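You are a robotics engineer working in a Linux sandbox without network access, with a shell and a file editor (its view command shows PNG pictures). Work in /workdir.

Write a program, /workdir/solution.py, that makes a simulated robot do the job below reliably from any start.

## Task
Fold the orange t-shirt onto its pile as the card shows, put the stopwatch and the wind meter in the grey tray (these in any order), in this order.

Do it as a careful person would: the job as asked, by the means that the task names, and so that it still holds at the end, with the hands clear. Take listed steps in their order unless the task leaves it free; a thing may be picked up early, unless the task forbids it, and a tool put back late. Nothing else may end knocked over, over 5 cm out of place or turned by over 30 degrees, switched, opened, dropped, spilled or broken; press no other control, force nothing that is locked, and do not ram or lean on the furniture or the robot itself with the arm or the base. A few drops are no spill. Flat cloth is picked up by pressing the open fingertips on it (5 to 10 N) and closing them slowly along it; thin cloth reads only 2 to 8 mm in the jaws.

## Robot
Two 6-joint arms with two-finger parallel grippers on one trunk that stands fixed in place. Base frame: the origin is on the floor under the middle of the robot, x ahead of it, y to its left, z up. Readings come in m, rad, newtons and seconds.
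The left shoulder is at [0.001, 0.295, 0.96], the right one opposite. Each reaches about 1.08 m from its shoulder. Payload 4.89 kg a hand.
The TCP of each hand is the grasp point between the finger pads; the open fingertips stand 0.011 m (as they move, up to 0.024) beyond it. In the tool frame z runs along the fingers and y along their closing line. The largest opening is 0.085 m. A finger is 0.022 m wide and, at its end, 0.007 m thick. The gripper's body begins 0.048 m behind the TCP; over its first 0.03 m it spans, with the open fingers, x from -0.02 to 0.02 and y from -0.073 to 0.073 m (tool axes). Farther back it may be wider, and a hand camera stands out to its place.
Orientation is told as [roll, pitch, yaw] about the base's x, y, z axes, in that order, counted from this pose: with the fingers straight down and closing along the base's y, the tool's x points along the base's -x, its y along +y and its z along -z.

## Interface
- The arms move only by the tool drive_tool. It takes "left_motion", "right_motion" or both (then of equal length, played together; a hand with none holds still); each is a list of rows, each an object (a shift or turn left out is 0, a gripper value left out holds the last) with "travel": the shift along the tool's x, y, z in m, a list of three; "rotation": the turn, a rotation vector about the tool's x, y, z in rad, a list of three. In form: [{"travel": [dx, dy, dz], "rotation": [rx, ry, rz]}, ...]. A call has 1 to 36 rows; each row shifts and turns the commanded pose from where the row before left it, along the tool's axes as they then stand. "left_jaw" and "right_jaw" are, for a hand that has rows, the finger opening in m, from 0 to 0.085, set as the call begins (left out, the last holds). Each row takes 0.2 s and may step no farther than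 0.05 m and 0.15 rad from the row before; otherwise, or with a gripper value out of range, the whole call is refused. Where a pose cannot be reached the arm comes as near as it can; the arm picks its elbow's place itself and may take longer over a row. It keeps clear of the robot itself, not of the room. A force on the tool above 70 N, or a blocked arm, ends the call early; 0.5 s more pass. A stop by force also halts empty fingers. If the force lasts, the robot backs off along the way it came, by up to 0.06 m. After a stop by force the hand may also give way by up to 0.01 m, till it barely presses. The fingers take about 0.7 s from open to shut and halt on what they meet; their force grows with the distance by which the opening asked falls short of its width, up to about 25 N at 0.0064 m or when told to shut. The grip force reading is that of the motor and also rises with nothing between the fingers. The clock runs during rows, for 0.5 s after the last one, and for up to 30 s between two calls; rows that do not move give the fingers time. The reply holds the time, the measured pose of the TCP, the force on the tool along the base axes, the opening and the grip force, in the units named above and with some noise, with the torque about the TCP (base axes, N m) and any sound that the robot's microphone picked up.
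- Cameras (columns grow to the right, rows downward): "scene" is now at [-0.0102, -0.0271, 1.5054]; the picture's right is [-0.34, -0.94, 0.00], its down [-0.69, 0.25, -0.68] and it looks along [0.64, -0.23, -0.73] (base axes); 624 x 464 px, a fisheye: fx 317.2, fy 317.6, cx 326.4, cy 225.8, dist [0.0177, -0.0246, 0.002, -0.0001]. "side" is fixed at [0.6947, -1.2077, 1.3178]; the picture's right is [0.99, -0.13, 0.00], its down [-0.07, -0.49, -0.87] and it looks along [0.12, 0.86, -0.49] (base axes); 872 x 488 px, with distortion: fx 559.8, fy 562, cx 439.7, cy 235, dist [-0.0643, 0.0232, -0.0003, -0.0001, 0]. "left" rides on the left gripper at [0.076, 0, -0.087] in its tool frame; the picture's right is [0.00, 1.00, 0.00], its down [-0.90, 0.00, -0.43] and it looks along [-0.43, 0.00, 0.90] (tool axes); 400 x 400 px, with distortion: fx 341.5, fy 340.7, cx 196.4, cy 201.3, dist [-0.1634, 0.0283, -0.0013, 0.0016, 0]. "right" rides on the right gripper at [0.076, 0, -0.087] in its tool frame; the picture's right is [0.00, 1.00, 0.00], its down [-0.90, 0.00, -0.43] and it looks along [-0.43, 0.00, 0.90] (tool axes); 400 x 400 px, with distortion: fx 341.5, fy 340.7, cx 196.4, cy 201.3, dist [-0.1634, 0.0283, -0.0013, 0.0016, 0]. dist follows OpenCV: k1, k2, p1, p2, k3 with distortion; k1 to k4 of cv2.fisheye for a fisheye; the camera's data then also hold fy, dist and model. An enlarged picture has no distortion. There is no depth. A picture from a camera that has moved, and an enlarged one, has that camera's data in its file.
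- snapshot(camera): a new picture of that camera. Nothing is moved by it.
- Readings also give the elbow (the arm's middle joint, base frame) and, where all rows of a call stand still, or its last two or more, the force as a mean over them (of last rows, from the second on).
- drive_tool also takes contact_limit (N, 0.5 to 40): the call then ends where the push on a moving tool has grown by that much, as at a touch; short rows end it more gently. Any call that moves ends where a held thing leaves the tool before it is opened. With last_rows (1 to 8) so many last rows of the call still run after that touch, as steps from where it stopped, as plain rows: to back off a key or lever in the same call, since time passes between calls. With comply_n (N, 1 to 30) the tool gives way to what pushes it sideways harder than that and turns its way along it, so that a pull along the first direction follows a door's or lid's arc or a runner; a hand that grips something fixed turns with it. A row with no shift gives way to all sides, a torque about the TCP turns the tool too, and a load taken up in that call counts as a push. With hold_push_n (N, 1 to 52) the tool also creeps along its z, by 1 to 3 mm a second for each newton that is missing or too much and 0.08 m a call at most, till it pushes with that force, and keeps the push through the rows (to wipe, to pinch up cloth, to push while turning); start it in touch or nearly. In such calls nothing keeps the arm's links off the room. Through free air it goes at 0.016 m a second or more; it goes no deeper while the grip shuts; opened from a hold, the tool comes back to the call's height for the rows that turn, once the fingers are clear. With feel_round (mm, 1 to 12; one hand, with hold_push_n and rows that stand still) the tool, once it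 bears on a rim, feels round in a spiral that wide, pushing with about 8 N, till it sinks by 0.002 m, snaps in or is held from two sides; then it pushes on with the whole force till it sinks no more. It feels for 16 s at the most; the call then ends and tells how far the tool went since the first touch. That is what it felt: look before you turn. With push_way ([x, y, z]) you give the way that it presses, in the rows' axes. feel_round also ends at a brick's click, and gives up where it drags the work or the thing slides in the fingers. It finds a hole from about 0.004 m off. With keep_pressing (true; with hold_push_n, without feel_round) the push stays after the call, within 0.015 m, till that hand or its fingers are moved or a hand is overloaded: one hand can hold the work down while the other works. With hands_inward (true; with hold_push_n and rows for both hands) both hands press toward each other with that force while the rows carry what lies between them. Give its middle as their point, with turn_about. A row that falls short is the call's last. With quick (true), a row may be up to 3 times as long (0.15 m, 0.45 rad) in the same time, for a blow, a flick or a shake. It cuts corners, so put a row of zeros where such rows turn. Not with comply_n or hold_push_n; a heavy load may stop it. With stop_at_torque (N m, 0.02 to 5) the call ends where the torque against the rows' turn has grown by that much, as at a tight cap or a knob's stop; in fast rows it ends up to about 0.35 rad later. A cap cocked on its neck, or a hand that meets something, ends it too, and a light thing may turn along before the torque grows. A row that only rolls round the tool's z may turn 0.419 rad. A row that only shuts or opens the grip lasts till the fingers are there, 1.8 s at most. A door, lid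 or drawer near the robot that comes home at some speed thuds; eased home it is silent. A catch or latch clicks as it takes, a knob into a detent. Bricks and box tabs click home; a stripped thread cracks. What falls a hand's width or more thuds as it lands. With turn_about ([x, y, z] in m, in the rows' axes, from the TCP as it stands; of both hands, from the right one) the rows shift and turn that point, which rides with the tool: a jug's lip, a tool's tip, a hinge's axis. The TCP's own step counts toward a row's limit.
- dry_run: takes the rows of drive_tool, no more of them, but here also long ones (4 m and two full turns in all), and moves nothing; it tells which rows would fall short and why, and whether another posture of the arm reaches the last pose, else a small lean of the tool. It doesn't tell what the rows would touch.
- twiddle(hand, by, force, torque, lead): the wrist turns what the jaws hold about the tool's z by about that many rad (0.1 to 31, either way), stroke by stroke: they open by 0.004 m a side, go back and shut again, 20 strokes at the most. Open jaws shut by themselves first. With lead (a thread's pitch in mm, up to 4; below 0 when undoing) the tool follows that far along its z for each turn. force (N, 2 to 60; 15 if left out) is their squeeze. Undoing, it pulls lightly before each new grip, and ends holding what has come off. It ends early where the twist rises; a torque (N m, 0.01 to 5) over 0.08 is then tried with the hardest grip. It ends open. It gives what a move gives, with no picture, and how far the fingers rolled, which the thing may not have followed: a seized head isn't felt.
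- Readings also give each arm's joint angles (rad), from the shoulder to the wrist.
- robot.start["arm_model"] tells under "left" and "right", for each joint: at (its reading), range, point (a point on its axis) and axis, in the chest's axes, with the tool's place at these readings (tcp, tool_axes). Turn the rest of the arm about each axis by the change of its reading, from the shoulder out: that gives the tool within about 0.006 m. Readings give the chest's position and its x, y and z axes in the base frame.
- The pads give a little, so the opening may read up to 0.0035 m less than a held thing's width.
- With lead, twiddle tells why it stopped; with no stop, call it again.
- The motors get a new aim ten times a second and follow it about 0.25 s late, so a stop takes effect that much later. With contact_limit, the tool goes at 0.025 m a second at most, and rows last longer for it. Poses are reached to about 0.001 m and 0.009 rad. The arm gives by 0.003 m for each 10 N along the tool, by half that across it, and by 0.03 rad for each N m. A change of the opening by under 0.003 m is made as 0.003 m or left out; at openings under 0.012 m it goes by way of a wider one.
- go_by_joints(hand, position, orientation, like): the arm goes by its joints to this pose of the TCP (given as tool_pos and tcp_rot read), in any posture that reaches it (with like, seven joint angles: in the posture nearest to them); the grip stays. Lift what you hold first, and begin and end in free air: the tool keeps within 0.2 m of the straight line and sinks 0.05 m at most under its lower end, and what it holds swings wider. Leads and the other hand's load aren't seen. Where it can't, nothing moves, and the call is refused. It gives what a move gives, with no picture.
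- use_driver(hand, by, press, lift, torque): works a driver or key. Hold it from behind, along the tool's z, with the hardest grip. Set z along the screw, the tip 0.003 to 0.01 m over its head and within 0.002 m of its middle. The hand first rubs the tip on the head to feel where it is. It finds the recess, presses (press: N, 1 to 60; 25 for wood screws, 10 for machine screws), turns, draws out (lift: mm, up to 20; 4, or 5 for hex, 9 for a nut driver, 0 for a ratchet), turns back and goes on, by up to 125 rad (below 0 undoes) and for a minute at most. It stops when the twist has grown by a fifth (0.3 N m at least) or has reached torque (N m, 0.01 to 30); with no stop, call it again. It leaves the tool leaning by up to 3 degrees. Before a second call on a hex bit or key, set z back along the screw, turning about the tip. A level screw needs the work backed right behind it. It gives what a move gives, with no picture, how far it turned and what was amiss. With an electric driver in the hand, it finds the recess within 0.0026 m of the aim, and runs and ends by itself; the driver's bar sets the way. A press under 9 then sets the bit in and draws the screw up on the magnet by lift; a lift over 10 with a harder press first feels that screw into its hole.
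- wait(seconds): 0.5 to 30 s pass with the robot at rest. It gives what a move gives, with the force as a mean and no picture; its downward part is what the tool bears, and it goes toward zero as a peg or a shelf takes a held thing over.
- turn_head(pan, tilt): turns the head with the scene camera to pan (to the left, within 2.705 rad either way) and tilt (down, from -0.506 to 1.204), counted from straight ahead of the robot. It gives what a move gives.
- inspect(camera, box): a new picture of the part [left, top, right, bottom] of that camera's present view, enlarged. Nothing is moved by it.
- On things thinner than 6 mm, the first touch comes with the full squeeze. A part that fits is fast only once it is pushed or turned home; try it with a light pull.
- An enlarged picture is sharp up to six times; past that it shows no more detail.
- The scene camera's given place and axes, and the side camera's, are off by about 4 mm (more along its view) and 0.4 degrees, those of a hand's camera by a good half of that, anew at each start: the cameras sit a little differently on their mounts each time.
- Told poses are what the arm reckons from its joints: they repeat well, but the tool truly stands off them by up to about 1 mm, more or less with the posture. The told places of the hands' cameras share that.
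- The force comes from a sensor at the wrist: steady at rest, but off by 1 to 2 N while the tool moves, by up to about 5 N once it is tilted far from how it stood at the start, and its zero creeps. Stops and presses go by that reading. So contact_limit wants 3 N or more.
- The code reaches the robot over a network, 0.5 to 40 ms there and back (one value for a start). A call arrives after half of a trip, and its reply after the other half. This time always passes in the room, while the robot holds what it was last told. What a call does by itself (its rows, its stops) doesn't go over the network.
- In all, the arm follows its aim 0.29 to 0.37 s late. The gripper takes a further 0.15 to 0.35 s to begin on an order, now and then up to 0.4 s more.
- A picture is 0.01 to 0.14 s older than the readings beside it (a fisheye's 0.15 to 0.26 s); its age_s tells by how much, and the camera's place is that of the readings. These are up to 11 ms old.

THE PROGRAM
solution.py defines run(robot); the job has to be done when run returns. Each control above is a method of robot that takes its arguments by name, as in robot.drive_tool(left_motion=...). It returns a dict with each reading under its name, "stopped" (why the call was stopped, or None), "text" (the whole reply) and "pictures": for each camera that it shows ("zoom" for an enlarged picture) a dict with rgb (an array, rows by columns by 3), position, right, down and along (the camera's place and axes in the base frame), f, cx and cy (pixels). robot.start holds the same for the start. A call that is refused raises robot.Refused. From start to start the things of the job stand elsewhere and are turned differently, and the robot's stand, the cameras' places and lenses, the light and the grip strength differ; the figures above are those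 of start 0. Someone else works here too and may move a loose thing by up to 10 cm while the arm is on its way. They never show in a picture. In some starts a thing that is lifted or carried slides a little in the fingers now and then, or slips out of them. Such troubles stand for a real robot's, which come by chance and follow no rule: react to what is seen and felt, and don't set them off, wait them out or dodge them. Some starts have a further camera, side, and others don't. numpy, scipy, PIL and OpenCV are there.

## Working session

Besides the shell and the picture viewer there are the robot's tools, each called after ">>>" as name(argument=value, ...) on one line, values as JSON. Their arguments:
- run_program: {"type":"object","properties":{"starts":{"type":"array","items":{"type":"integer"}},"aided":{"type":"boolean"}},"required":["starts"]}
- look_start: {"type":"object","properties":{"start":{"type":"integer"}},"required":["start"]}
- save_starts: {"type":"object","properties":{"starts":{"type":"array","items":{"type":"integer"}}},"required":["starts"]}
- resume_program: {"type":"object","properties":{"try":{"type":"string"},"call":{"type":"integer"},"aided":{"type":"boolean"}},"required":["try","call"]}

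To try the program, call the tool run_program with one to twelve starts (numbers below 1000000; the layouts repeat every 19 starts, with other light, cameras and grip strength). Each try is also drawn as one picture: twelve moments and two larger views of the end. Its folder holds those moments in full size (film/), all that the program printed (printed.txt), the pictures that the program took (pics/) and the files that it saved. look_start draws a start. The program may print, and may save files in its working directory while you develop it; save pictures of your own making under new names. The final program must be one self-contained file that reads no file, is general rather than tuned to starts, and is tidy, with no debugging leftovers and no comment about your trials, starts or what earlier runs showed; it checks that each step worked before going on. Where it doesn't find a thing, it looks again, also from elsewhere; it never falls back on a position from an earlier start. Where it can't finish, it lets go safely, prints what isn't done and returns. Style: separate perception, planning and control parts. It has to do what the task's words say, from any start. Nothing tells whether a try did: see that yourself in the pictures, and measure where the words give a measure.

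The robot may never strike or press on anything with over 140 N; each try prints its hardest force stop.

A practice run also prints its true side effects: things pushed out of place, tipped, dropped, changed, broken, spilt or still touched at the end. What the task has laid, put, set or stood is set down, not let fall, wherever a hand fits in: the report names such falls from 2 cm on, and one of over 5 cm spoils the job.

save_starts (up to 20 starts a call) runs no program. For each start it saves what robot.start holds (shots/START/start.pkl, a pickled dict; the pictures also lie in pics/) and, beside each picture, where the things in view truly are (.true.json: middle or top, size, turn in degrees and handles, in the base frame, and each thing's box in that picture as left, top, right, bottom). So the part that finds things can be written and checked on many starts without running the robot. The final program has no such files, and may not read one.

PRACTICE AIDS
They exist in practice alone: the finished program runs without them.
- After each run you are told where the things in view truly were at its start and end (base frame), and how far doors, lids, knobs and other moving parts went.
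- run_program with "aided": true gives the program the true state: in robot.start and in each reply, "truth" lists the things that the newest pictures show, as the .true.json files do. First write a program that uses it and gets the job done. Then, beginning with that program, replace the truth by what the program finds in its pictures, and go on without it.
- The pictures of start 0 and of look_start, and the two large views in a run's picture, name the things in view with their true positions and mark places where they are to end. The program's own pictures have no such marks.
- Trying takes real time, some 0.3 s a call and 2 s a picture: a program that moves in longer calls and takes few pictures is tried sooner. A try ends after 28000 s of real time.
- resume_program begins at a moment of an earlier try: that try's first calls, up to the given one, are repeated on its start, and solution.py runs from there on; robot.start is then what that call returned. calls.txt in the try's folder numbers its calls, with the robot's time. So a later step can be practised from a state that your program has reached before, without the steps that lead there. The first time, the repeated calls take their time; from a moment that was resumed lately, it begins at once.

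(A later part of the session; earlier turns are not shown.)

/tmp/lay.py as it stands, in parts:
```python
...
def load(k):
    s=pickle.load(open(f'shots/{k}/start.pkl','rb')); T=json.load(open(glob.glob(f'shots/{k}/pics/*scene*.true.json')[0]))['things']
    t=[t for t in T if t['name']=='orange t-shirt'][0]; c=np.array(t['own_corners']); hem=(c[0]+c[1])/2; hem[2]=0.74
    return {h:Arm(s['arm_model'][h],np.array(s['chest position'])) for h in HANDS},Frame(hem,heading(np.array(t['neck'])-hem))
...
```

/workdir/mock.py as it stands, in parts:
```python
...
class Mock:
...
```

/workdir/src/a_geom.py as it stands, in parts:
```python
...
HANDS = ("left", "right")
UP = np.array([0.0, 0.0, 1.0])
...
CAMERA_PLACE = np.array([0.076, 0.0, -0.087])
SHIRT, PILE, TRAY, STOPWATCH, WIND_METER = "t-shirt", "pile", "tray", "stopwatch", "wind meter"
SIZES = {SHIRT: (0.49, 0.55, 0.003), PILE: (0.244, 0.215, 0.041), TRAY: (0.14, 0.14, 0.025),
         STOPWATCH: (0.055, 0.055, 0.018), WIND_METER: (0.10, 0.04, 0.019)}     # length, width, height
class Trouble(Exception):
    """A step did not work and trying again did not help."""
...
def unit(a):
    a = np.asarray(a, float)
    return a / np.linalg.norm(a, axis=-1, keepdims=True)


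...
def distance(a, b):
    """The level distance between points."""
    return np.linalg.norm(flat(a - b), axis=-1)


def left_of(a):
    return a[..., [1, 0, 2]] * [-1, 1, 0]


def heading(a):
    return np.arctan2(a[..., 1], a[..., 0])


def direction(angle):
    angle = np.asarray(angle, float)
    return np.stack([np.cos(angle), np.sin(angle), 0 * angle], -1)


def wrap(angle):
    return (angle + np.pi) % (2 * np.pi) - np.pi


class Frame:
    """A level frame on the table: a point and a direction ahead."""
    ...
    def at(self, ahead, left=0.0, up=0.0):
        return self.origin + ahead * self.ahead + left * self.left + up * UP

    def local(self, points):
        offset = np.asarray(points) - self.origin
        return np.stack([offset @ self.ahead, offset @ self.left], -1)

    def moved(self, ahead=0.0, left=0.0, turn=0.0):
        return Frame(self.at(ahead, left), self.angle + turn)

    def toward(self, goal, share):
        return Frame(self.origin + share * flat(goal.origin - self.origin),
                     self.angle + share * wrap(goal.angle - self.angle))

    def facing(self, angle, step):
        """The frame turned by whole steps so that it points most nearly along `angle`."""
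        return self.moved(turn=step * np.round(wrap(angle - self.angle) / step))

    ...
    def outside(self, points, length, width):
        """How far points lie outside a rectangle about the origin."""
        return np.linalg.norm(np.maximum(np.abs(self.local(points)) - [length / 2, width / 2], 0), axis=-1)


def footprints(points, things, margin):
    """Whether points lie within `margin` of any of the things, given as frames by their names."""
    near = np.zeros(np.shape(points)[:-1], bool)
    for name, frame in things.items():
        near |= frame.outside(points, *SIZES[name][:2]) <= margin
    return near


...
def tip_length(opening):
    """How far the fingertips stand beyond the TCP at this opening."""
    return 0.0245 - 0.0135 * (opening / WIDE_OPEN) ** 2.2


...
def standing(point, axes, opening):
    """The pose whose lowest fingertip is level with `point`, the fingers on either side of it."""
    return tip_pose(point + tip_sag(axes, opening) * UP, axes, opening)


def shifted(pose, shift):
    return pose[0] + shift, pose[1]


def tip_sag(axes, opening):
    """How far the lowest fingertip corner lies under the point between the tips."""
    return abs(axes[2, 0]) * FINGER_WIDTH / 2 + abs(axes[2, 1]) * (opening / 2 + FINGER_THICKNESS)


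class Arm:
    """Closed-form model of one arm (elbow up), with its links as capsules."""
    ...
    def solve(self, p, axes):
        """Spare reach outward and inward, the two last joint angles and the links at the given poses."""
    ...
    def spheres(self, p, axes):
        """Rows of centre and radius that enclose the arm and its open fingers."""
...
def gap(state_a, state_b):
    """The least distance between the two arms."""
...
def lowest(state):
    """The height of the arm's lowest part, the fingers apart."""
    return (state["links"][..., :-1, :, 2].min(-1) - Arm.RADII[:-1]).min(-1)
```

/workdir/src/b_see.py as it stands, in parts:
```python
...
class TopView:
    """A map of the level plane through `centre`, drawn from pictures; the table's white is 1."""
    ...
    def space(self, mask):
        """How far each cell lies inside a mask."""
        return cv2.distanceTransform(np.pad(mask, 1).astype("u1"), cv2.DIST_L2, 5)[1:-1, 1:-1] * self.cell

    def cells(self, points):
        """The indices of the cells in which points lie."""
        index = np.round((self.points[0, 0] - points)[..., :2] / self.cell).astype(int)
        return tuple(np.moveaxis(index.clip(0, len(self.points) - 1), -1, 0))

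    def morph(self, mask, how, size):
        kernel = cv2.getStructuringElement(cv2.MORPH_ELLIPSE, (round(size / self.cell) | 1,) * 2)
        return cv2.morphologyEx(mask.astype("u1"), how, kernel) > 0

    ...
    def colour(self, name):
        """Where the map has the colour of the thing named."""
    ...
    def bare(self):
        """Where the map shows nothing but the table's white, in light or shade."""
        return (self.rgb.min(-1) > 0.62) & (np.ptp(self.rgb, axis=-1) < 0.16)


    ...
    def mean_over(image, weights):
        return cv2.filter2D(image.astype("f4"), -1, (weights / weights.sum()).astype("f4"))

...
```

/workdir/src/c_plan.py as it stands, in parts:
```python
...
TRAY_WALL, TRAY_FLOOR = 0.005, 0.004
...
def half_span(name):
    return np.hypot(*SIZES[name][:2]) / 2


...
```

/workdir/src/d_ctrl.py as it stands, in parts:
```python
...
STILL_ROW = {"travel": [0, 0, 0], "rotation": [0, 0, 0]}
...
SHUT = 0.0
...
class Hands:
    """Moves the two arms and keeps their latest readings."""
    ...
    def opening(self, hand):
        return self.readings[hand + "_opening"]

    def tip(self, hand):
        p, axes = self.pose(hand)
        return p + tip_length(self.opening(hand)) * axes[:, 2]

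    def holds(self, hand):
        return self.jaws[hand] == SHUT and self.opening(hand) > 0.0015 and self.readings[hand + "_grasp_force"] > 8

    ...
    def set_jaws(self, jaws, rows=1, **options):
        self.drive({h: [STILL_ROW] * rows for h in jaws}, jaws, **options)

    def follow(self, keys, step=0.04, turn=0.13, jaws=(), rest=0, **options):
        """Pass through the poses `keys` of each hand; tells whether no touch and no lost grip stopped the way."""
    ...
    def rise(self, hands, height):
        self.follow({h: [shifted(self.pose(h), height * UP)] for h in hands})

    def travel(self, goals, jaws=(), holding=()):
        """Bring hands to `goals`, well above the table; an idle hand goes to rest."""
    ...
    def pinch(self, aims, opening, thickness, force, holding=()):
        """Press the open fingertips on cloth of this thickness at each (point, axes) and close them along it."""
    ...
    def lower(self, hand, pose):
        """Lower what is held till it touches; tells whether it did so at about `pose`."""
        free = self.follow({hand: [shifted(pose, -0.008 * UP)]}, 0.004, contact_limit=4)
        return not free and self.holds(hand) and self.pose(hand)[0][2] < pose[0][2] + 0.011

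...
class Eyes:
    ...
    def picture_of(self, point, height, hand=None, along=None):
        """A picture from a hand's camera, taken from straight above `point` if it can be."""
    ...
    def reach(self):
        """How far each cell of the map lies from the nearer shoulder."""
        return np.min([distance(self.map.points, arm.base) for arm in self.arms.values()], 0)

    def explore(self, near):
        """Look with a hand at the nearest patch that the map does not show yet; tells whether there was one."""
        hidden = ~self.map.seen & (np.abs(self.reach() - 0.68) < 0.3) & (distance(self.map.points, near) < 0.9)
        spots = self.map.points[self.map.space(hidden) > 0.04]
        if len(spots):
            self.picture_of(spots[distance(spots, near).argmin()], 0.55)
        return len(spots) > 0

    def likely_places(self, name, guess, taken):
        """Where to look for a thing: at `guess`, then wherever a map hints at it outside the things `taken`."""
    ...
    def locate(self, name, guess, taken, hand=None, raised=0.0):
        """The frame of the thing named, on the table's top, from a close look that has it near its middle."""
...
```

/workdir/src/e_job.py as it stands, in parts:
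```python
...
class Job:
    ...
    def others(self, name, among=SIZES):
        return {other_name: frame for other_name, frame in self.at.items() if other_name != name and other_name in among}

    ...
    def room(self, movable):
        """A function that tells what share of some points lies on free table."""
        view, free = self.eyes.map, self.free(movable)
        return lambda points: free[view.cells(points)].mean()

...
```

```bash
cd /workdir && cat > ed.py <<'E'
class F:
    def __init__(s,n): s.n='/workdir/src/'+n+'.py'; s.s=open(s.n).read()
    def sub(s,old,new):
        assert s.s.count(old)==1,(s.s.count(old),old); s.s=s.s.replace(old,new); return s
    def span(s,a,b,new):
        i=s.s.index(a); j=s.s.index(b,i) if b else len(s.s); s.s=s.s[:i]+new+s.s[j:]; return s
    def save(s): open(s.n,'w').write(s.s)
E
python3 - <<'E'
from ed import F
f=F('a_geom')
f.sub("SHIRT: (0.49, 0.55, 0.003)","SHIRT: (0.49, 0.365, 0.003)")
f.sub('''<= margin
    return near''','''<= margin
        if name == SHIRT:
            near |= frame.moved((SIZES[SHIRT][0] - SLEEVES[0]) / 2).outside(points, *SLEEVES) <= margin
    return near''')
f.sub("# length, width, height\n","# length, width, height\nSLEEVES = (0.18, 0.55)           # the band from one sleeve's end to the other's\nTRAY_WALL, TRAY_FLOOR = 0.005, 0.004\n")
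f.save()
F('c_plan').sub("TRAY_WALL, TRAY_FLOOR = 0.005, 0.004\n","").save()
f=F('d_ctrl')
f.sub('''        self.table = self.tip(hand)[2]
''','''        self.table = self.tip(hand)[2]
        self.rise([hand], 0.04)
''')
f.span("    def pinch(self","    def pinch_both",'''    def pinch(self, aims, opening, thickness, holding=()):
        """Press the open fingertips on cloth of this thickness at each (point, axes) and close them along it."""
        poses = {h: standing(point + thickness * UP, axes, opening) for h, (point, axes) in aims.items()}
        self.travel({h: shifted(poses[h], 0.015 * UP) for h in poses}, dict.fromkeys(poses, opening), holding)
        self.follow({h: [poses[h]] for h in poses})
        self.set_jaws(dict.fromkeys(poses, SHUT), 2, hold_push_n=6)
        for force in (8, 10):
            missed = [h for h in poses if not self.holds(h) or self.opening(h) < thickness - 0.0012]
            if missed:
                self.set_jaws(dict.fromkeys(missed, opening))
                self.follow({h: [poses[h]] for h in missed})
                self.set_jaws(dict.fromkeys(missed, opening), 4, hold_push_n=force)
                self.set_jaws(dict.fromkeys(missed, SHUT), 2, hold_push_n=force)
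        if not all(map(self.holds, poses)):
            raise Trouble("the cloth does not come up between the fingers")

''')
f.sub("thickness, force=6):","thickness):").sub("self.pinch(aims, opening, thickness, force)","self.pinch(aims, opening, thickness)").sub("opening, thickness, force)\n        self.follow({first","opening, thickness)\n        self.follow({first").sub("thickness, force, [first])","thickness, [first])")
f.sub("def likely_places(self, name, guess, taken):","def likely_places(self, name, guess):").sub(" hints at it outside the things `taken`."," hints at it.").sub("(self.reach() > 1.2) | footprints(self.map.points, taken, 0.0)","self.reach() > 1.2")
f.sub("def locate(self, name, guess, taken, hand=None","def locate(self, name, guess, hand=None").sub("self.likely_places(name, guess, taken)","self.likely_places(name, guess)")
f.save()
f=F('e_job')
f.span("    def others(self","    def room(self",'''    def places(self, names):
        return {name: self.at[name] for name in names if name in self.at}

    def see(self, name, hand=None):
        self.at[name] = self.eyes.locate(name, self.at.get(name), hand, self.packet * (name == PILE))
        return self.at[name]

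    def free(self, movable):
        """The cells of the map that are bare table, or will be once the things `movable` are gone."""
        view = self.eyes.map
        self.table_top = self.table_top | view.bare() | footprints(view.points, self.at, 0.012)
        staying = footprints(view.points, self.places(set(SIZES) - set(movable)), 0.02)
        return view.morph(self.table_top, cv2.MORPH_CLOSE, 0.035) & ~staying

''')
f.sub("        self.packet = 0.0 ","        self.table_top = False   # the cells of the map that are known to be table\n        self.packet = 0.0 ")
f.sub("self.homes[TRAY] = self.see(TRAY, hand)","self.homes[TRAY] = self.at[TRAY]")
f.sub("goal = Frame(thing.toward(goal, 0.4).origin, thing.angle)","goal = self.spot(thing, half_span(name) + 0.02, hand, True, self.at)")
f.sub("self.others(None, (SHIRT, TRAY))","self.places((SHIRT, TRAY))")
f.sub("self.others(name, (TRAY, STOPWATCH, WIND_METER))","self.places({TRAY, STOPWATCH, WIND_METER} - {name})")
f.save()
f=F('b_see')
f.sub('''    light = np.where(view.seen, view.rgb.max(-1), 0.8)
''','''    contents = view.morph(view.colour(STOPWATCH) | view.colour(WIND_METER), cv2.MORPH_CLOSE, 0.03)
    contents = view.morph(contents, cv2.MORPH_DILATE, 0.01)
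    light = np.where(view.seen & ~contents, view.rgb.max(-1), 0.8)
''')
f.sub("mean_over((np.ptp(view.rgb, axis=-1) < 0.14) & view.seen, middle)","mean_over((np.ptp(view.rgb, axis=-1) < 0.14) & view.seen | contents, middle)")
f.save()
E
cat > src/z_dev.py <<'E'


import builtins, time, sys, traceback, pickle
_log=open('log.txt','w'); _t0=time.time(); _n=[0]; _J=[]; _T={}; _U=[]; _P=[]
def log(*a): builtins.print(*a,file=_log,flush=True)
def print(*a): builtins.print(*a); log('PRINT',*a)
def fu(F):
    if F is None: return None
    if not _U: return [*F.origin[:2].round(3).tolist(),round(np.degrees(F.angle))]
    return [*_U[0].local(F.origin).round(3).tolist(),round(np.degrees(wrap(F.angle-_U[0].angle)))]
def _truth(r):
    N={'folded orange t-shirt':PILE,'open day tray':TRAY,'stopwatch':STOPWATCH,'wind meter':WIND_METER}; _T.clear()
    for t in r.get('truth') or []:
        if 'centre' not in t: continue
        if t['name'] in N:
            n=N[t['name']]
            if n==PILE and t['centre'][2]<0.76: n='low'
            _T[n]=Frame(t['centre'],np.radians(t['yaw']+90))
        elif t['name']=='orange t-shirt': _T['cloth']=t
def _wrap():
    g=globals(); d=Hands.drive
    def drive(s,rows,jaws,**o):
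        r=d(s,rows,jaws,**o); l=s.readings; f=sys._getframe(1); names=[]
        while f and len(names)<3:
            if f.f_code.co_name not in('follow','drive','w'): names.append(f.f_code.co_name)
            f=f.f_back
        log('<'.join(names[:2]),'t=%.1f r=%.0f'%(l['time_s'],time.time()-_t0),*['|%s %s F%s op %.4f g %.0f'%(h[0],np.round(l[h+'_tool_pos'],3).tolist(),l[h+'_force'],l[h+'_opening'],l[h+'_grasp_force']) for h in rows],[(k,str(v)[:130]) for k,v in l.items() if 'short' in k or 'sound' in k or (k=='stopped' and v)] or '')
        return r
    Hands.drive=drive
    def after(obj,name,fn):
        o=obj[name] if isinstance(obj,dict) else getattr(obj,name)
        def w(*a,**k):
            t=time.process_time(); r=o(*a,**k)
            try: fn(r,a,time.process_time()-t)
            except Exception: log(traceback.format_exc())
            return r
        if isinstance(obj,dict): obj[name]=w
        else: setattr(obj,name,w)
    def save(v,tag,mark=None):
        _n[0]+=1; im=(v.rgb*220).clip(0,255).astype('u1')[...,::-1].copy()
        if mark is not None:
            F,L,W=mark; i,j=v.cells(np.array([F.at(a*L/2,b*W/2) for a,b in((-1,-1),(-1,1),(1,1),(1,0),(1.3,0),(1,0),(1,-1))])); cv2.polylines(im,[np.stack([j,i],-1).astype('i4')],True,(255,0,0),1)
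        cv2.imwrite('m_%02d_%s.png'%(_n[0],tag.replace(' ','')),im)
    def found(r,a,t):
        n,v=a
        if n==SHIRT and r and not _U: _U.append(r.moved(-0.854))
        e=''
        if r and n in _T:
            T=_T[n]; q=r.facing(T.angle,{TRAY:np.pi/2,WIND_METER:np.pi}.get(n,2*np.pi)); e='err %s %.0f'%((1000*(q.origin-T.origin)[:2]).round(),np.degrees(wrap(q.angle-T.angle)))
            if n==PILE: e+=' top %s low %s'%(fu(T),fu(_T.get('low')))
        log('FOUND',n,fu(r),e,'m_%02d'%(_n[0]+1)); save(v,n,r and (r,*SIZES[n][:2]))
        if n==PILE: cloth()
    def cloth():
        if 'cloth' in _T and PILE in _T and _T['cloth']['top_z']>0.79:
            t=_T['cloth']; P=_T[PILE]; log('TRUE  top %.3f'%(t['top_z']-0.781),(1000*P.local(t['centre'])).round(),[[*(1000*P.local(c)).round().astype(int).tolist(),round(1000*(c[2]-0.781))] for c in t['own_corners']+[t['neck']]])
    def measured(r,a,t): log('FOLD ',fu(r[0]),'L %.3f W %.3f out %.3f'%r[1:],'m_%02d'%(_n[0]+1)); save(a[0],'fold',r[:3]); cloth()
    after(g,'find',found); after(g,'measure_fold',measured)
    after(g,'glimpse',lambda r,a,t:log('GLIMPSE',a[0],r if r is None else fu(Frame(r,0))[:2],'cpu %.1f'%t))
    def inhand(r,a,t): log('INHAND %.4f'%r,'true %.4f'%a[2].local(_T[a[1]].origin)[0] if a[1] in _T else '','m_%02d'%(_n[0]+1)); save(a[0],'hand',(a[2],*SIZES[a[1]][:2]))
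    after(g,'place_in_hand',inhand)
    for n in('plan_slide','plan_carry','plan_halving','plan_sides_in'):
        after(g,n,lambda p,a,t,n=n:log('plan',n,'cost %.2f slack %.3f'%(p.cost,p.slack),p.flips,p.first,'cpu %.1f'%t))
    after(g,'choose_layout',lambda L,a,t:log('LAYOUT',fu(L.strip),L.side,L.hem_hand,fu(L.pile),L.edges,'cpu %.0f'%t))
    def spot(r,a,t):
        log('SPOT ',fu(r)); v=copy.copy(a[0]); v.rgb=v.rgb*np.where(a[1][...,None],[0.7,1,0.7],np.where(a[2][...,None],[0.7,0.7,1],1)); save(v,'map',r and (r,2*a[4],2*a[4]))
    after(g,'free_spot',spot)
    after(g,'plan_push',lambda p,a,t:log('PUSH  wall %.1f off %.3f to'%a[2:4],fu(a[4][-1]),'slack %.3f'%p.slack))
    after(Hands,'touch_table',lambda r,a,t:log('TABLE %.4f'%a[0].table))
    after(Eyes,'snapshot',lambda r,a,t:_P.append(r))
_wrap()
class _R:
    def __init__(s,r): s.r=r
    def __getattr__(s,n): return getattr(s.r,n)
    def snapshot(s,camera):
        r=s.r.snapshot(camera=camera); _truth(r); return r
_run=run
def run(robot):
    try: _run(_R(robot))
    except Exception: log(traceback.format_exc()); builtins.print('CRASH')
    pickle.dump(_P,open('pics.pkl','wb')); log('END')
E
cat > mk.sh <<'E'
cd /workdir; cat src/a_geom.py src/b_see.py src/c_plan.py src/d_ctrl.py src/e_job.py > final.py
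if [ "$1" = final ]; then cp final.py solution.py; else cat final.py src/z_dev.py $1 > solution.py; fi
E
cat > mock4.py <<'E'
"""crude world with drawn pictures, to catch program errors and bad paths before a slow run"""
import os; os.environ['OMP_NUM_THREADS']=os.environ['OPENBLAS_NUM_THREADS']='1'
import sys,time; sys.path.insert(0,'/workdir'); from mock import *
k=int(sys.argv[1]); d='/tmp/m/%d'%k; os.system('rm -rf '+d); os.makedirs(d); os.chdir(d)
exec(compile(open('/workdir/solution.py').read(),'solution.py','exec'),globals())
rng=np.random.default_rng(k+int(os.environ.get('SEED',0)))
class M(Mock):
    def __init__(s,k):
        Mock.__init__(s,k); th={t['name']:t for t in s.start['truth'] if 'centre' in t}; t=th['orange t-shirt']; c=np.array(t['own_corners']); hem=(c[0]+c[1])/2; hem[2]=0.74
        s.U=Frame(hem,heading(np.array(t['neck'])-hem)).moved(-0.609); s.w={SHIRT:s.U.moved(0.854),PILE:s.U.moved(0.97,0.408,0.017),TRAY:s.U.moved(0.72,0.33,0.3)}
        for n,m in(('stopwatch',STOPWATCH),('wind meter',WIND_METER),('open day tray',TRAY)):
            if n in th: s.w[m]=Frame([*th[n]['centre'][:2],0.74],np.radians(th[n]['yaw']+90))
        s.arms={h:Arm(s.start['arm_model'][h],np.array(s.start['chest position'])) for h in HANDS}; s.held={}; s.strip=None; s.pan=0; s.stage=0; s.w0=dict(s.w)
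    def pose(s,h): return np.array(s.st[h+'_tool_pos']),Rot.from_euler('xyz',s.st[h+'_tcp_rot']).as_matrix()@R0
    def tipframe(s,h):
        p,R=s.pose(h); t=p+tip_length(s.st[h+'_opening'])*R[:,2]; return Frame(t,heading(left_of(R[:,1])))
    def turn_head(s,pan,tilt): s.pan=pan; s.st['time_s']+=1.5
    def snapshot(s,camera):
        if camera=='scene':
            eye=np.array([-0.01,0,1.505]); al=direction(s.pan)*np.cos(.82)-UP*np.sin(.82); r=-left_of(direction(s.pan)); W,H,f=624,464,317
        else:
            p,R=s.pose(camera); eye=p+R@CAMERA_PLACE; al=R@unit([-.43,0,.9]); r=R[:,1]; W,H,f=400,400,341
        dn=np.cross(al,r); x,y=np.meshgrid((np.arange(W)-W/2)/f,(np.arange(H)-H/2)/f); pic=dict(position=eye,right=r,down=dn,along=al,f=f,cx=W/2,cy=H/2)
        if camera=='scene': a=np.hypot(x,y)+1e-9; q=np.tan(np.minimum(a,1.5))/a; x,y=x*q,y*q; pic.update(model='fisheye',dist=[0,0,0,0])
        ray=al+x[...,None]*r+y[...,None]*dn; at=lambda z:eye+ray*((0.74+z-eye[2])/np.minimum(ray[...,2:],-1e-3))
        im=np.zeros((H,W,3))+[110,100,90]; u,v=np.moveaxis(s.U.local(at(0)),-1,0); im[(u>.59)&(u<1.35)&(v>-.58)&(v<1.2)]=230; im[(u>1.13)&(u<1.3)|(u>.87)&(u<1.1)&(v>.55)&(v<.95)]=(60,60,120)
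        O=(235,120,40); box=lambda F,z,L,W:F.outside(at(z),L,W)==0
        if s.stage==0: im[footprints(at(.003),{SHIRT:s.w[SHIRT]},0)]=O
        if s.stage==1: im[box(s.strip,.007,.49,.198)]=O
        T=s.w[TRAY]; im[box(T,0,.14,.14)|box(T,.025,.14,.14)]=120; im[box(T,.004,.13,.13)&box(T,.025,.13,.13)]=185
        z={n:0 for n in s.w}
        for h,(n,*_) in s.held.items(): z[n]=s.tipframe(h).origin[2]-0.743
        im[box(s.w[WIND_METER],.019+z[WIND_METER],.1,.04)]=(40,170,60); F=s.w[STOPWATCH]; P=at(.018+z[STOPWATCH]); im[distance(P,F.at(.029))<.005]=20; im[distance(P,F.origin)<.0275]=(230,220,30)
        zz=.041+.017*(s.stage==2); im[box(s.w[PILE],zz,.244,.215)|box(s.w[PILE],0,.244,.215)]=O; im[box(s.w[PILE].moved(-.04),zz,.04,.1)]=230
        pic['rgb']=im.astype('u1'); return {'pictures':{camera:pic}}
    def drive_tool(s,**a):
        hs=[h for h in HANDS if h+'_motion' in a]; n=len(a[hs[0]+'_motion']); assert 0<n<=36; st={}; stopped=None; way={}
        for h in HANDS:
            p,R=s.pose(h); L=[(p,R)]
            for r in a.get(h+'_motion',[STILL_ROW]*n):
                assert np.linalg.norm(r['travel'])<=.05 and np.linalg.norm(r['rotation'])<=.15
                p=p+R@r['travel'];R=R@Rot.from_rotvec(r['rotation']).as_matrix()
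                if 'contact_limit' in a and h in hs and not stopped:
                    low=(p+tip_length(s.st[h+'_opening'])*R[:,2])[2]-tip_sag(R,s.st[h+'_opening'])-(s.held[h][3] if h in s.held else 0)
                    if low<0.7395: stopped='stopped in row 1: touch'; L.append((p+(0.74-low)*UP,R))
                if not stopped: L.append((p,R))
            way[h]=L+L[-1:]*(n+1-len(L)); st[h]=s.arms[h].solve(*map(np.array,zip(*way[h])))
            w=(min(st[h]['reach'].min(),st[h]['room'].min()+0.02),lowest(st[h]).min(),abs(np.unwrap(st[h]['roll'])).max())
            if h in hs and (w[0]<0.004 or w[1]<0.742 or w[2]>3.02): log('WARN',h,np.round(w,3))
        gp=gap(*st.values()).min()
        if gp<0.025: log('WARN gap %.3f'%gp)
        for h in hs:
            if a.get('hold_push_n',0)>=15 and h not in s.held: F=s.tipframe(h); s.held[h]=(PILE,F.local(s.w[PILE].origin),s.w[PILE].angle-F.angle,0)
            if not a.get('hold_push_n') and s.held.get(h,[0])[0]==PILE: del s.held[h]
            j=a.get(h+'_jaw'); F=s.tipframe(h)
            if j==0 and not s.st[h+'_grasp_force']:
                s.st[h+'_opening']=0; s.st[h+'_grasp_force']=24
                for m in(STOPWATCH,WIND_METER,TRAY):
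                    if abs(np.abs(s.w[m].local(F.origin)).max()-.0675*(m==TRAY))<.012:
                        s.st[h+'_opening']=.003 if m==TRAY else SIZES[m][1]; s.held[h]=(m,F.local(s.w[m].origin),s.w[m].angle-F.angle,.012 if m==TRAY else .003); break
                else:
                    if 'hold_push_n' in a: s.st[h+'_opening']=.0035*(s.stage+1); s.cloth=True
            elif j:
                if s.st[h+'_grasp_force'] and h not in s.held and getattr(s,'cloth',0): s.stage+=1; s.cloth=False
                s.st[h+'_opening']=j; s.st[h+'_grasp_force']=0
                if s.held.get(h,[PILE])[0]!=PILE: del s.held[h]
            p,R=way[h][-1]; s.st[h+'_tool_pos']=p.round(4).tolist();s.st[h+'_tcp_rot']=Rot.from_matrix(R@R0).as_euler('xyz').round(3).tolist()
            if h in s.held:
                m,o,t,_=s.held[h]; F=s.tipframe(h).moved(*o,t); s.w[m]=Frame([*F.origin[:2],.74],F.angle)
                if m in(STOPWATCH,WIND_METER) and n>8 and rng.random()<float(os.environ.get('SLIP',0)):
                    del s.held[h]; s.st[h+'_opening']=0.; stopped='stopped in row %d (left hand): the held thing left the tool'%n; s.w[m]=s.w[m].moved(*rng.normal(0,.01,2),rng.normal(0,.3))
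        s.st['time_s']+=0.5+0.2*n; s.st['stopped']=stopped
        return dict(s.st)
m=M(k); _ps=plan_sides_in; _pp=plan_push; _hp=Hands.push
def plan_sides_in(arms,shirt,strip,*a): m.strip=strip; return _ps(arms,shirt,strip,*a)
def plan_push(arms,hand,wall,offset,way): m.way=way; return _pp(arms,hand,wall,offset,way)
def _push(s,h,p):
    _hp(s,h,p); t=wrap(m.way[-1].angle-m.way[0].angle); m.w[PILE]=m.way[-1].moved(*rng.normal(0,.001+.01*abs(t),2),rng.normal(0,.02+.15*abs(t)))
Hands.push=_push
t0=time.time(); run(m); print('WORLD',k,{n:(fu(m.w0[n]),fu(f)) for n,f in m.w.items() if n!=SHIRT},'t %.0f cpu %.0f'%(m.st['time_s'],time.time()-t0))
E
sh mk.sh; (timeout 500 python3 mock4.py 0 & timeout 500 python3 mock4.py 8; wait); grep -vE "^[a-z_]+<" /tmp/m/0/log.txt | cut -c1-200
```

```text
Stopped because there is no free place on the table
Not done: folding the t-shirt onto its pile; putting the wind meter in the tray; putting the stopwatch in the tray
WORLD 8 {'pile': ([0.965, 0.408, 1], [0.965, 0.408, 1]), 'tray': ([0.715, 0.355, -4], [0.715, 0.355, -4]), 'stopwatch': ([0.746, -0.25, -1], [0.746, -0.25, -1]), 'wind meter': ([0.702, -0.36, 146], [0.702, -0.36, 146])} t 64 cpu 20
Stopped because the tray is not to be found
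While tidying up: the tray is not to be found
Not done: folding the t-shirt onto its pile; putting the wind meter in the tray; putting the stopwatch in the tray; putting the tray back
WORLD 0 {'pile': ([0.967, 0.409, 1], [0.967, 0.409, 1]), 'tray': ([0.734, 0.349, -16], [0.551, 0.715, -12]), 'stopwatch': ([0.803, -0.227, 32], [0.803, -0.227, 32]), 'wind meter': ([0.792, -0.451, -162], [0.792, -0.451, -162])} t 134 cpu 63
GLIMPSE t-shirt [0.864, -0.226] cpu 0.0
FOUND t-shirt [0.854, 0.0, 0]  m_01
GLIMPSE stopwatch [0.804, -0.229] cpu 0.0
FOUND stopwatch [0.804, -0.227, 33]  m_02
GLIMPSE wind meter [0.796, -0.454] cpu 0.0
FOUND wind meter [0.792, -0.451, 19]  m_03
GLIMPSE pile [0.983, 0.417] cpu 0.0
FOUND pile [0.965, 0.41, 1]  m_04
GLIMPSE tray [0.736, 0.35] cpu 3.1
FOUND tray [0.734, 0.349, 74]  m_05
SPOT  None
SPOT  [0.751, 0.51, 74]
TABLE 0.7400
plan plan_sides_in cost 0.69 slack -0.000 {'left': -1, 'right': 1} left cpu 5.9
plan plan_halving cost 0.30 slack -0.000 {'right': 1, 'left': -1} left cpu 4.0
LAYOUT [0.854, 0.035, 0] -1 left [0.785, 0.407, 1] ('right', 'left') cpu 12
SPOT  [0.551, 0.715, 74]
FOUND tray [0.734, 0.349, 70]  m_09
plan plan_carry cost 0.00 slack 0.071 {'left': 1} left cpu 0.1
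FOUND tray None  m_10
GLIMPSE tray None cpu 1.7
GLIMPSE tray None cpu 3.2
GLIMPSE tray None cpu 3.4
GLIMPSE tray None cpu 3.4
GLIMPSE tray None cpu 3.4
PRINT Stopped because the tray is not to be found
FOUND tray None  m_11
GLIMPSE tray None cpu 1.7
GLIMPSE tray None cpu 3.3
GLIMPSE tray None cpu 3.3
GLIMPSE tray None cpu 3.1
GLIMPSE tray None cpu 3.2
PRINT While tidying up: the tray is not to be found
PRINT Not done: folding the t-shirt onto its pile; putting the wind meter in the tray; putting the stopwatch in the tray; putting the tray back
END
PRINT WORLD 0 {'pile': ([0.967, 0.409, 1], [0.967, 0.409, 1]), 'tray': ([0.734, 0.349, -16], [0.551, 0.715, -12]), 'stopwatch': ([0.803, -0.227, 32], [0.803, -0.227, 32]), 'wind meter': ([0.792, -0.45
```

```bash
cd /workdir && cat > /tmp/w.py <<'E'
import pickle,glob,sys,time
exec(open('src/a_geom.py').read()+open('src/b_see.py').read())
ims=[]
for f in sorted(glob.glob('runs/02[01]*/data.pkl')):
    d=pickle.load(open(f,'rb')); arms={h:Arm(d['model'][h],np.array(d['chest'])) for h in HANDS}
    o=[]
    for p in d['pics']:
        p['arms']=np.vstack([arms[h].spheres(*p['poses'][h]) for h in HANDS])
        rgb=p['rgb'].astype('f4'); l=rgb.min(-1); o.append(np.median(rgb[l>=np.percentile(l,80)],axis=0).astype(int).tolist())
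    print(f[5:16],o)
    M=TopView([0.55,0,0.755],1.2,0.005,d['pics']); im=(M.rgb*220).clip(0,255); b=M.bare(); 
    ims.append(np.vstack([im,im*np.where(b[...,None],[0.5,1,0.5],1)]).astype('u1')[...,::-1])
cv2.imwrite('/tmp/s.png',np.hstack(ims[:4]))
E
python3 /tmp/w.py
```

```text
020_start27 [[190, 190, 188], [215, 214, 214], [218, 217, 217], [232, 237, 240], [219, 223, 227], [216, 219, 222], [222, 226, 230], [206, 210, 215], [193, 197, 201], [221, 226, 229]]
021_start19 [[225, 228, 234], [224, 228, 233], [201, 206, 210], [227, 228, 226], [214, 218, 224], [188, 193, 200], [195, 200, 207], [245, 245, 243], [248, 248, 247], [197, 203, 209]]
021_start25 [[216, 228, 232], [206, 217, 220], [198, 210, 211], [215, 213, 205], [237, 230, 221], [216, 215, 209], [233, 232, 225], [214, 213, 207], [215, 214, 208], [252, 244, 234]]
021_start30 [[209, 207, 205], [215, 215, 216], [214, 213, 213], [222, 223, 225], [197, 197, 199], [204, 204, 206], [203, 204, 206], [247, 248, 252], [215, 216, 219], [206, 206, 208]]
021_start32 [[200, 196, 192], [211, 209, 207], [212, 208, 205], [194, 197, 199], [205, 208, 210], [213, 216, 218], [220, 224, 227], [202, 207, 209], [212, 217, 221], [247, 251, 252]]
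021_start48 [[207, 204, 203], [213, 209, 208], [201, 197, 196], [220, 218, 217], [239, 233, 229], [237, 232, 227], [236, 231, 227], [232, 230, 230], [220, 218, 218], [225, 220, 216]]
021_start54 [[223, 219, 217], [232, 226, 224], [213, 209, 207], [255, 243, 216], [230, 238, 239], [196, 203, 204], [200, 208, 209], [255, 233, 209], [255, 255, 242], [230, 238, 239]]
```

View /tmp/s.png

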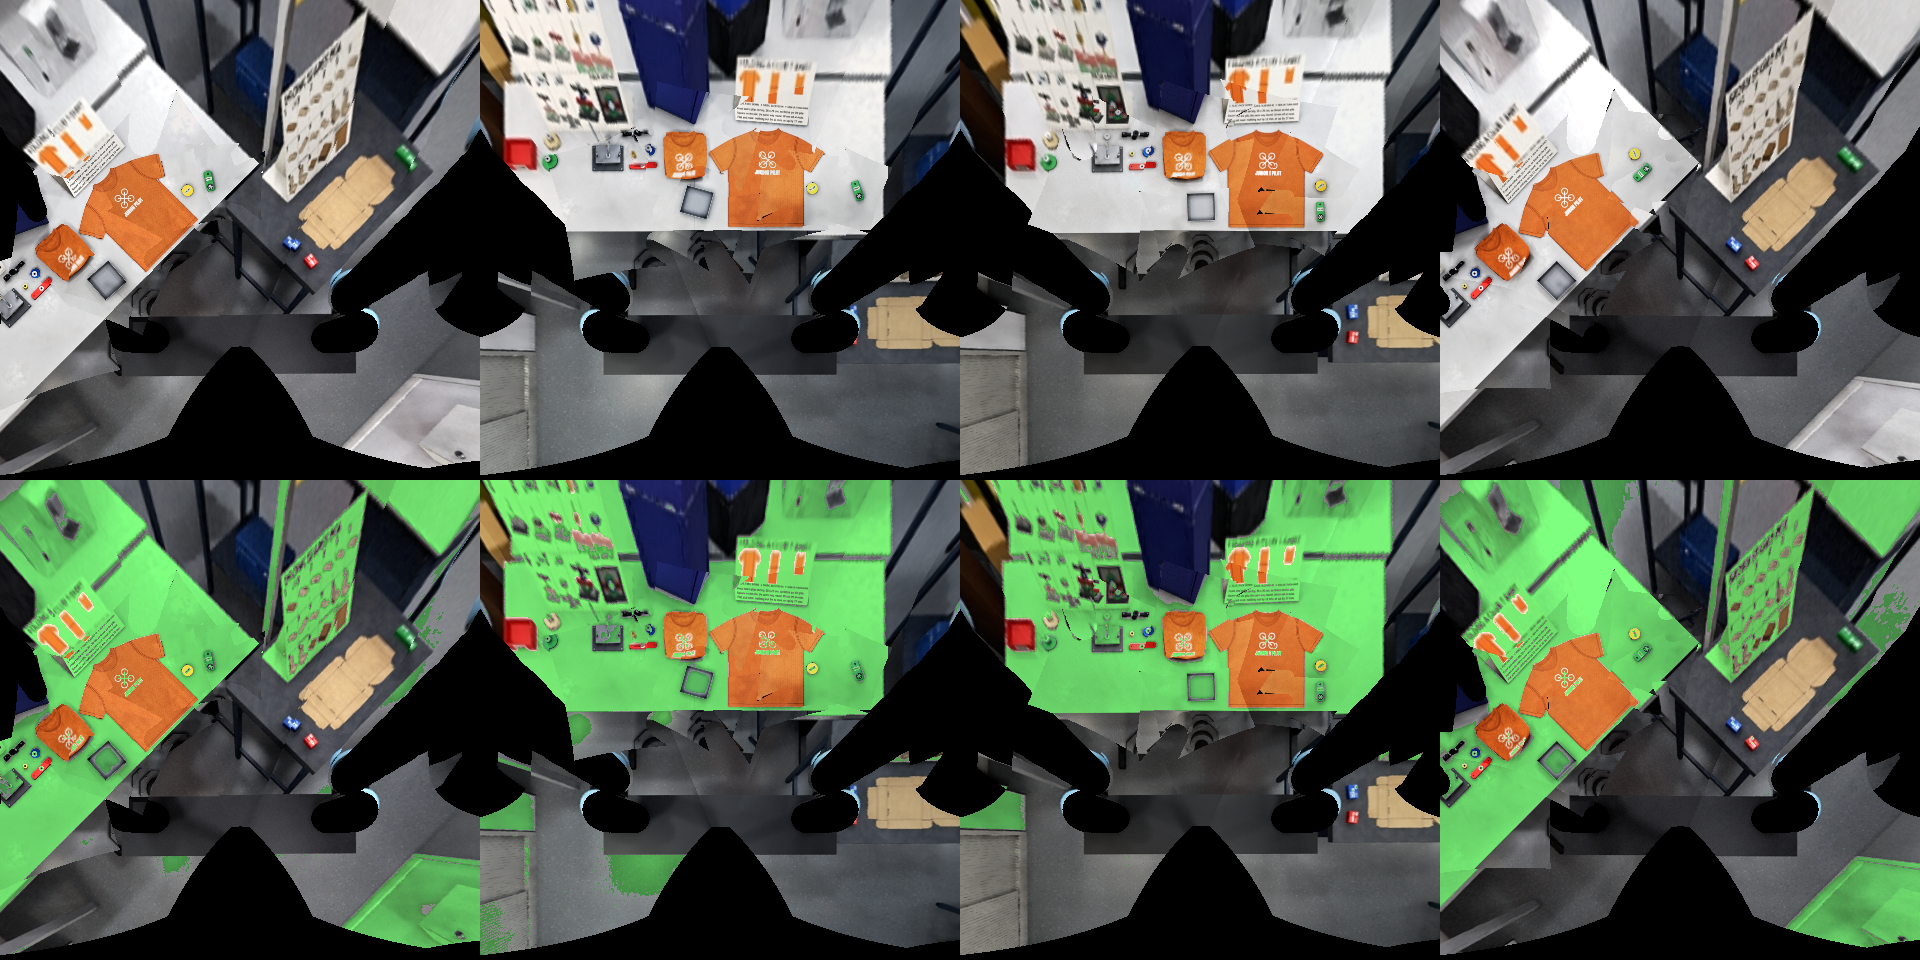

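```bash
cd /workdir && python3 - <<'E'
from ed import F
f=F('b_see')
f.sub("white = np.median(rgb[light >= np.percentile(light, 80)], axis=0)","white = np.maximum(np.median(rgb[light >= np.percentile(light, 80)], axis=0), 170)")
f.sub("self.rgb.min(-1) > 0.62","self.rgb.min(-1) > 0.72").save()
f=F('d_ctrl')
f.sub("1.2, 0.005, [])","1.35, 0.005, [])")
f.span("    def explore(","    def likely_places",'''    def explore(self, near):
        """Look with a hand at the nearest patch by the table that the map does not show; tells whether there was one."""
        view = self.map
        table = view.space(view.bare()) > 0.04
        hidden = (view.space(~view.seen) > 0.03) & (view.space(~table) < 0.14) & (np.abs(self.reach() - 0.68) < 0.3)
        spots = view.points[hidden]
        if len(spots):
            self.picture_of(spots[distance(spots, near).argmin()], 0.55)
        return len(spots) > 0

''').save()
F('e_job').sub("if hands.lower(hand, last) or name == TRAY:","if hands.lower(hand, last):").save()
E
sed -i 's/1.2,0.005,d/1.35,0.005,d/' /tmp/w.py; python3 /tmp/w.py >/dev/null; sh mk.sh; (timeout 500 python3 mock4.py 0 & timeout 500 python3 mock4.py 8; wait); grep -hvE "^[a-z_]+<" /tmp/m/[08]/log.txt | cut -c1-150
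```

```text
Stopped because the pile does not go back to its place
While tidying up: the pile does not go back to its place
Not done: putting the wind meter in the tray; putting the stopwatch in the tray; putting the tray back; putting the pile back
WORLD 8 {'pile': ([0.965, 0.408, 1], [0.961, 0.592, 14]), 'tray': ([0.715, 0.355, -4], [0.673, 0.731, -8]), 'stopwatch': ([0.746, -0.25, -1], [0.641, 0.883, -1]), 'wind meter': ([0.702, -0.36, 146], [0.772, 0.887, 146])} t 273 cpu 37
WORLD 0 {'pile': ([0.967, 0.409, 1], [0.967, 0.41, 2]), 'tray': ([0.735, 0.349, -16], [0.735, 0.349, -12]), 'stopwatch': ([0.803, -0.227, 32], [0.726, 0.323, 75]), 'wind meter': ([0.791, -0.451, -162], [0.746, 0.375, 164])} t 314 cpu 61
GLIMPSE t-shirt [0.864, -0.227] cpu 0.0
FOUND t-shirt [0.854, -0.0, 0]  m_01
GLIMPSE stopwatch [0.805, -0.229] cpu 0.0
FOUND stopwatch [0.803, -0.227, 31]  m_02
GLIMPSE wind meter [0.795, -0.454] cpu 0.0
FOUND wind meter [0.791, -0.451, 18]  m_03
GLIMPSE pile [0.984, 0.417] cpu 0.0
FOUND pile [0.966, 0.41, 1]  m_04
GLIMPSE tray [0.737, 0.35] cpu 3.4
FOUND tray [0.735, 0.349, 74]  m_05
SPOT  [0.752, 0.51, 74]
TABLE 0.7400
plan plan_sides_in cost 0.67 slack -0.000 {'left': -1, 'right': 1} left cpu 6.3
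plan plan_halving cost 0.30 slack -0.000 {'right': 1, 'left': -1} left cpu 4.2
LAYOUT [0.854, 0.035, 0] -1 left [0.786, 0.407, 1] ('right', 'left') cpu 12
SPOT  [0.737, 0.74, 74]
FOUND tray [0.735, 0.349, 70]  m_08
plan plan_carry cost 0.00 slack 0.071 {'left': 1} left cpu 0.0
FOUND tray [0.737, 0.74, 74]  m_09
FOUND t-shirt [0.853, 0.001, 0]  m_10
plan plan_sides_in cost 0.68 slack -0.000 {'left': -1, 'right': 1} left cpu 4.6
FOLD  [0.854, 0.035, 0] L 0.488 W 0.196 out 0.000 m_11
FOUND pile [0.968, 0.409, 1]  m_12
plan plan_slide cost 0.00 slack -0.000 {'left': 1} left cpu 0.1
FOUND pile [0.776, 0.407, 1]  m_13
plan plan_halving cost 0.30 slack -0.000 {'right': -1, 'left': -1} left cpu 3.6
FOLD  [0.777, 0.407, 1] L 0.243 W 0.213 out 0.001 m_14
PUSH  wall 0.0 off 0.000 to [0.966, 0.41, 1] slack 0.066
FOUND pile [0.967, 0.41, 2]  m_15
FOUND tray [0.737, 0.74, 74]  m_16
plan plan_carry cost 0.00 slack 0.071 {'left': 1} left cpu 0.1
FOUND tray [0.735, 0.349, 74]  m_17
FOUND tray [0.735, 0.348, 74]  m_18
FOUND wind meter [0.791, -0.451, 18]  m_19
plan plan_carry cost 0.00 slack 0.025 {'right': 1} right cpu 0.0
FOUND wind meter [0.791, -0.451, 18]  m_20
INHAND 0.0034  m_21
FOUND tray [0.735, 0.349, 74]  m_22
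FOUND wind meter [0.746, 0.375, 164]  m_23
FOUND tray None  m_24
GLIMPSE tray None cpu 1.8
GLIMPSE tray [0.742, 0.35] cpu 3.7
FOUND tray [0.735, 0.349, 75]  m_25
FOUND stopwatch [0.803, -0.226, 31]  m_26
plan plan_carry cost 0.00 slack 0.071 {'right': 1} right cpu 0.0
FOUND stopwatch [0.804, -0.226, 32]  m_27
INHAND -0.0002  m_28
FOUND tray [0.735, 0.349, 74]  m_29
FOUND stopwatch [0.726, 0.322, 75]  m_30
END
PRINT WORLD 0 {'pile': ([0.967, 0.409, 1], [0.967, 0.41, 2]), 'tray': ([0.735, 0.349, -16], [0.735, 0.349, -12]), 'stopwatch': ([0.803, -0.227, 32], [
GLIMPSE t-shirt [0.705, 0.511] cpu 0.0
FOUND t-shirt [0.854, 0.0, 0]  m_01
GLIMPSE stopwatch [0.745, -0.252] cpu 0.0
FOUND stopwatch [0.746, -0.25, -1]  m_02
GLIMPSE wind meter [0.701, -0.361] cpu 0.0
FOUND wind meter [0.702, -0.36, -34]  m_03
GLIMPSE pile None cpu 0.0
GLIMPSE pile [0.93, 0.406] cpu 0.0
FOUND pile [0.964, 0.408, 1]  m_04
GLIMPSE tray [0.715, 0.356] cpu 3.4
FOUND tray [0.715, 0.355, -4]  m_05
SPOT  [0.751, 0.526, -4]
TABLE 0.7400
plan plan_sides_in cost 0.86 slack -0.000 {'right': 1, 'left': 1} right cpu 2.9
plan plan_halving cost 0.90 slack -0.000 {'left': -1, 'right': -1} right cpu 2.7
LAYOUT [0.776, -0.208, 60] -1 right [0.712, 0.224, 91] ('left', 'right') cpu 7
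SPOT  [0.673, 0.731, -4]
FOUND tray [0.715, 0.355, 0]  m_08
plan plan_carry cost 0.00 slack 0.005 {'left': 1} left cpu 0.0
FOUND tray [0.673, 0.731, -4]  m_09
SPOT  [0.772, 0.887, -34]
FOUND wind meter [0.702, -0.36, -34]  m_11
plan plan_carry cost 0.00 slack 0.071 {'left': 1} left cpu 0.0
FOUND wind meter [0.702, -0.36, -34]  m_12
INHAND 0.0001  m_13
FOUND wind meter [0.772, 0.887, -34]  m_14
SPOT  [0.641, 0.883, -1]
FOUND stopwatch [0.746, -0.25, -1]  m_16
plan plan_carry cost 0.00 slack 0.051 {'left': 1} left cpu 0.1
FOUND stopwatch [0.746, -0.25, -1]  m_17
INHAND -0.0000  m_18
FOUND stopwatch [0.642, 0.883, 0]  m_19
FOUND t-shirt [0.85, -0.0, 0]  m_20
plan plan_sides_in cost 0.85 slack -0.000 {'right': 1, 'left': 1} right cpu 3.2
FOLD  [0.777, -0.207, 60] L 0.489 W 0.196 out 0.002 m_21
FOUND pile [0.965, 0.408, 1]  m_22
plan plan_slide cost 0.00 slack 0.044 {'left': 1} left cpu 0.0
FOUND pile [0.699, 0.215, 95]  m_23
plan plan_halving cost 0.78 slack -0.000 {'left': 1, 'right': -1} right cpu 6.2
FOLD  [0.699, 0.215, 95] L 0.243 W 0.214 out 0.001 m_24
PUSH  wall 0.0 off 0.070 to [0.855, 0.516, 30] slack -0.000
FOUND pile [0.839, 0.52, 41]  m_25
PUSH  wall -1.6 off 0.070 to [0.912, 0.36, 8] slack 0.066
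PUSH  wall 0.0 off 0.070 to [0.912, 0.566, 25] slack 0.008
FOUND pile [0.915, 0.571, 25]  m_26
PUSH  wall -1.6 off 0.052 to [0.953, 0.407, 1] slack 0.066
PUSH  wall 0.0 off 0.070 to [0.96, 0.588, 16] slack 0.066
FOUND pile [0.962, 0.592, 14]  m_27
PUSH  wall -1.6 off 0.035 to [0.98, 0.416, -2] slack 0.066
PUSH  wall 0.0 off -0.070 to [0.962, 0.592, 14] slack 0.066
PUSH  wall 1.6 off -0.070 to [0.962, 0.592, 14] slack 0.066
PRINT Stopped because the pile does not go back to its place
PUSH  wall -1.6 off 0.035 to [0.98, 0.416, -2] slack 0.066
PUSH  wall 0.0 off -0.070 to [0.962, 0.592, 14] slack 0.066
PUSH  wall 1.6 off -0.070 to [0.962, 0.592, 14] slack 0.066
PRINT While tidying up: the pile does not go back to its place
PRINT Not done: putting the wind meter in the tray; putting the stopwatch in the tray; putting the tray back; putting the pile back
END
PRINT WORLD 8 {'pile': ([0.965, 0.408, 1], [0.961, 0.592, 14]), 'tray': ([0.715, 0.355, -4], [0.673, 0.731, -8]), 'stopwatch': ([0.746, -0.25, -1], [0
```

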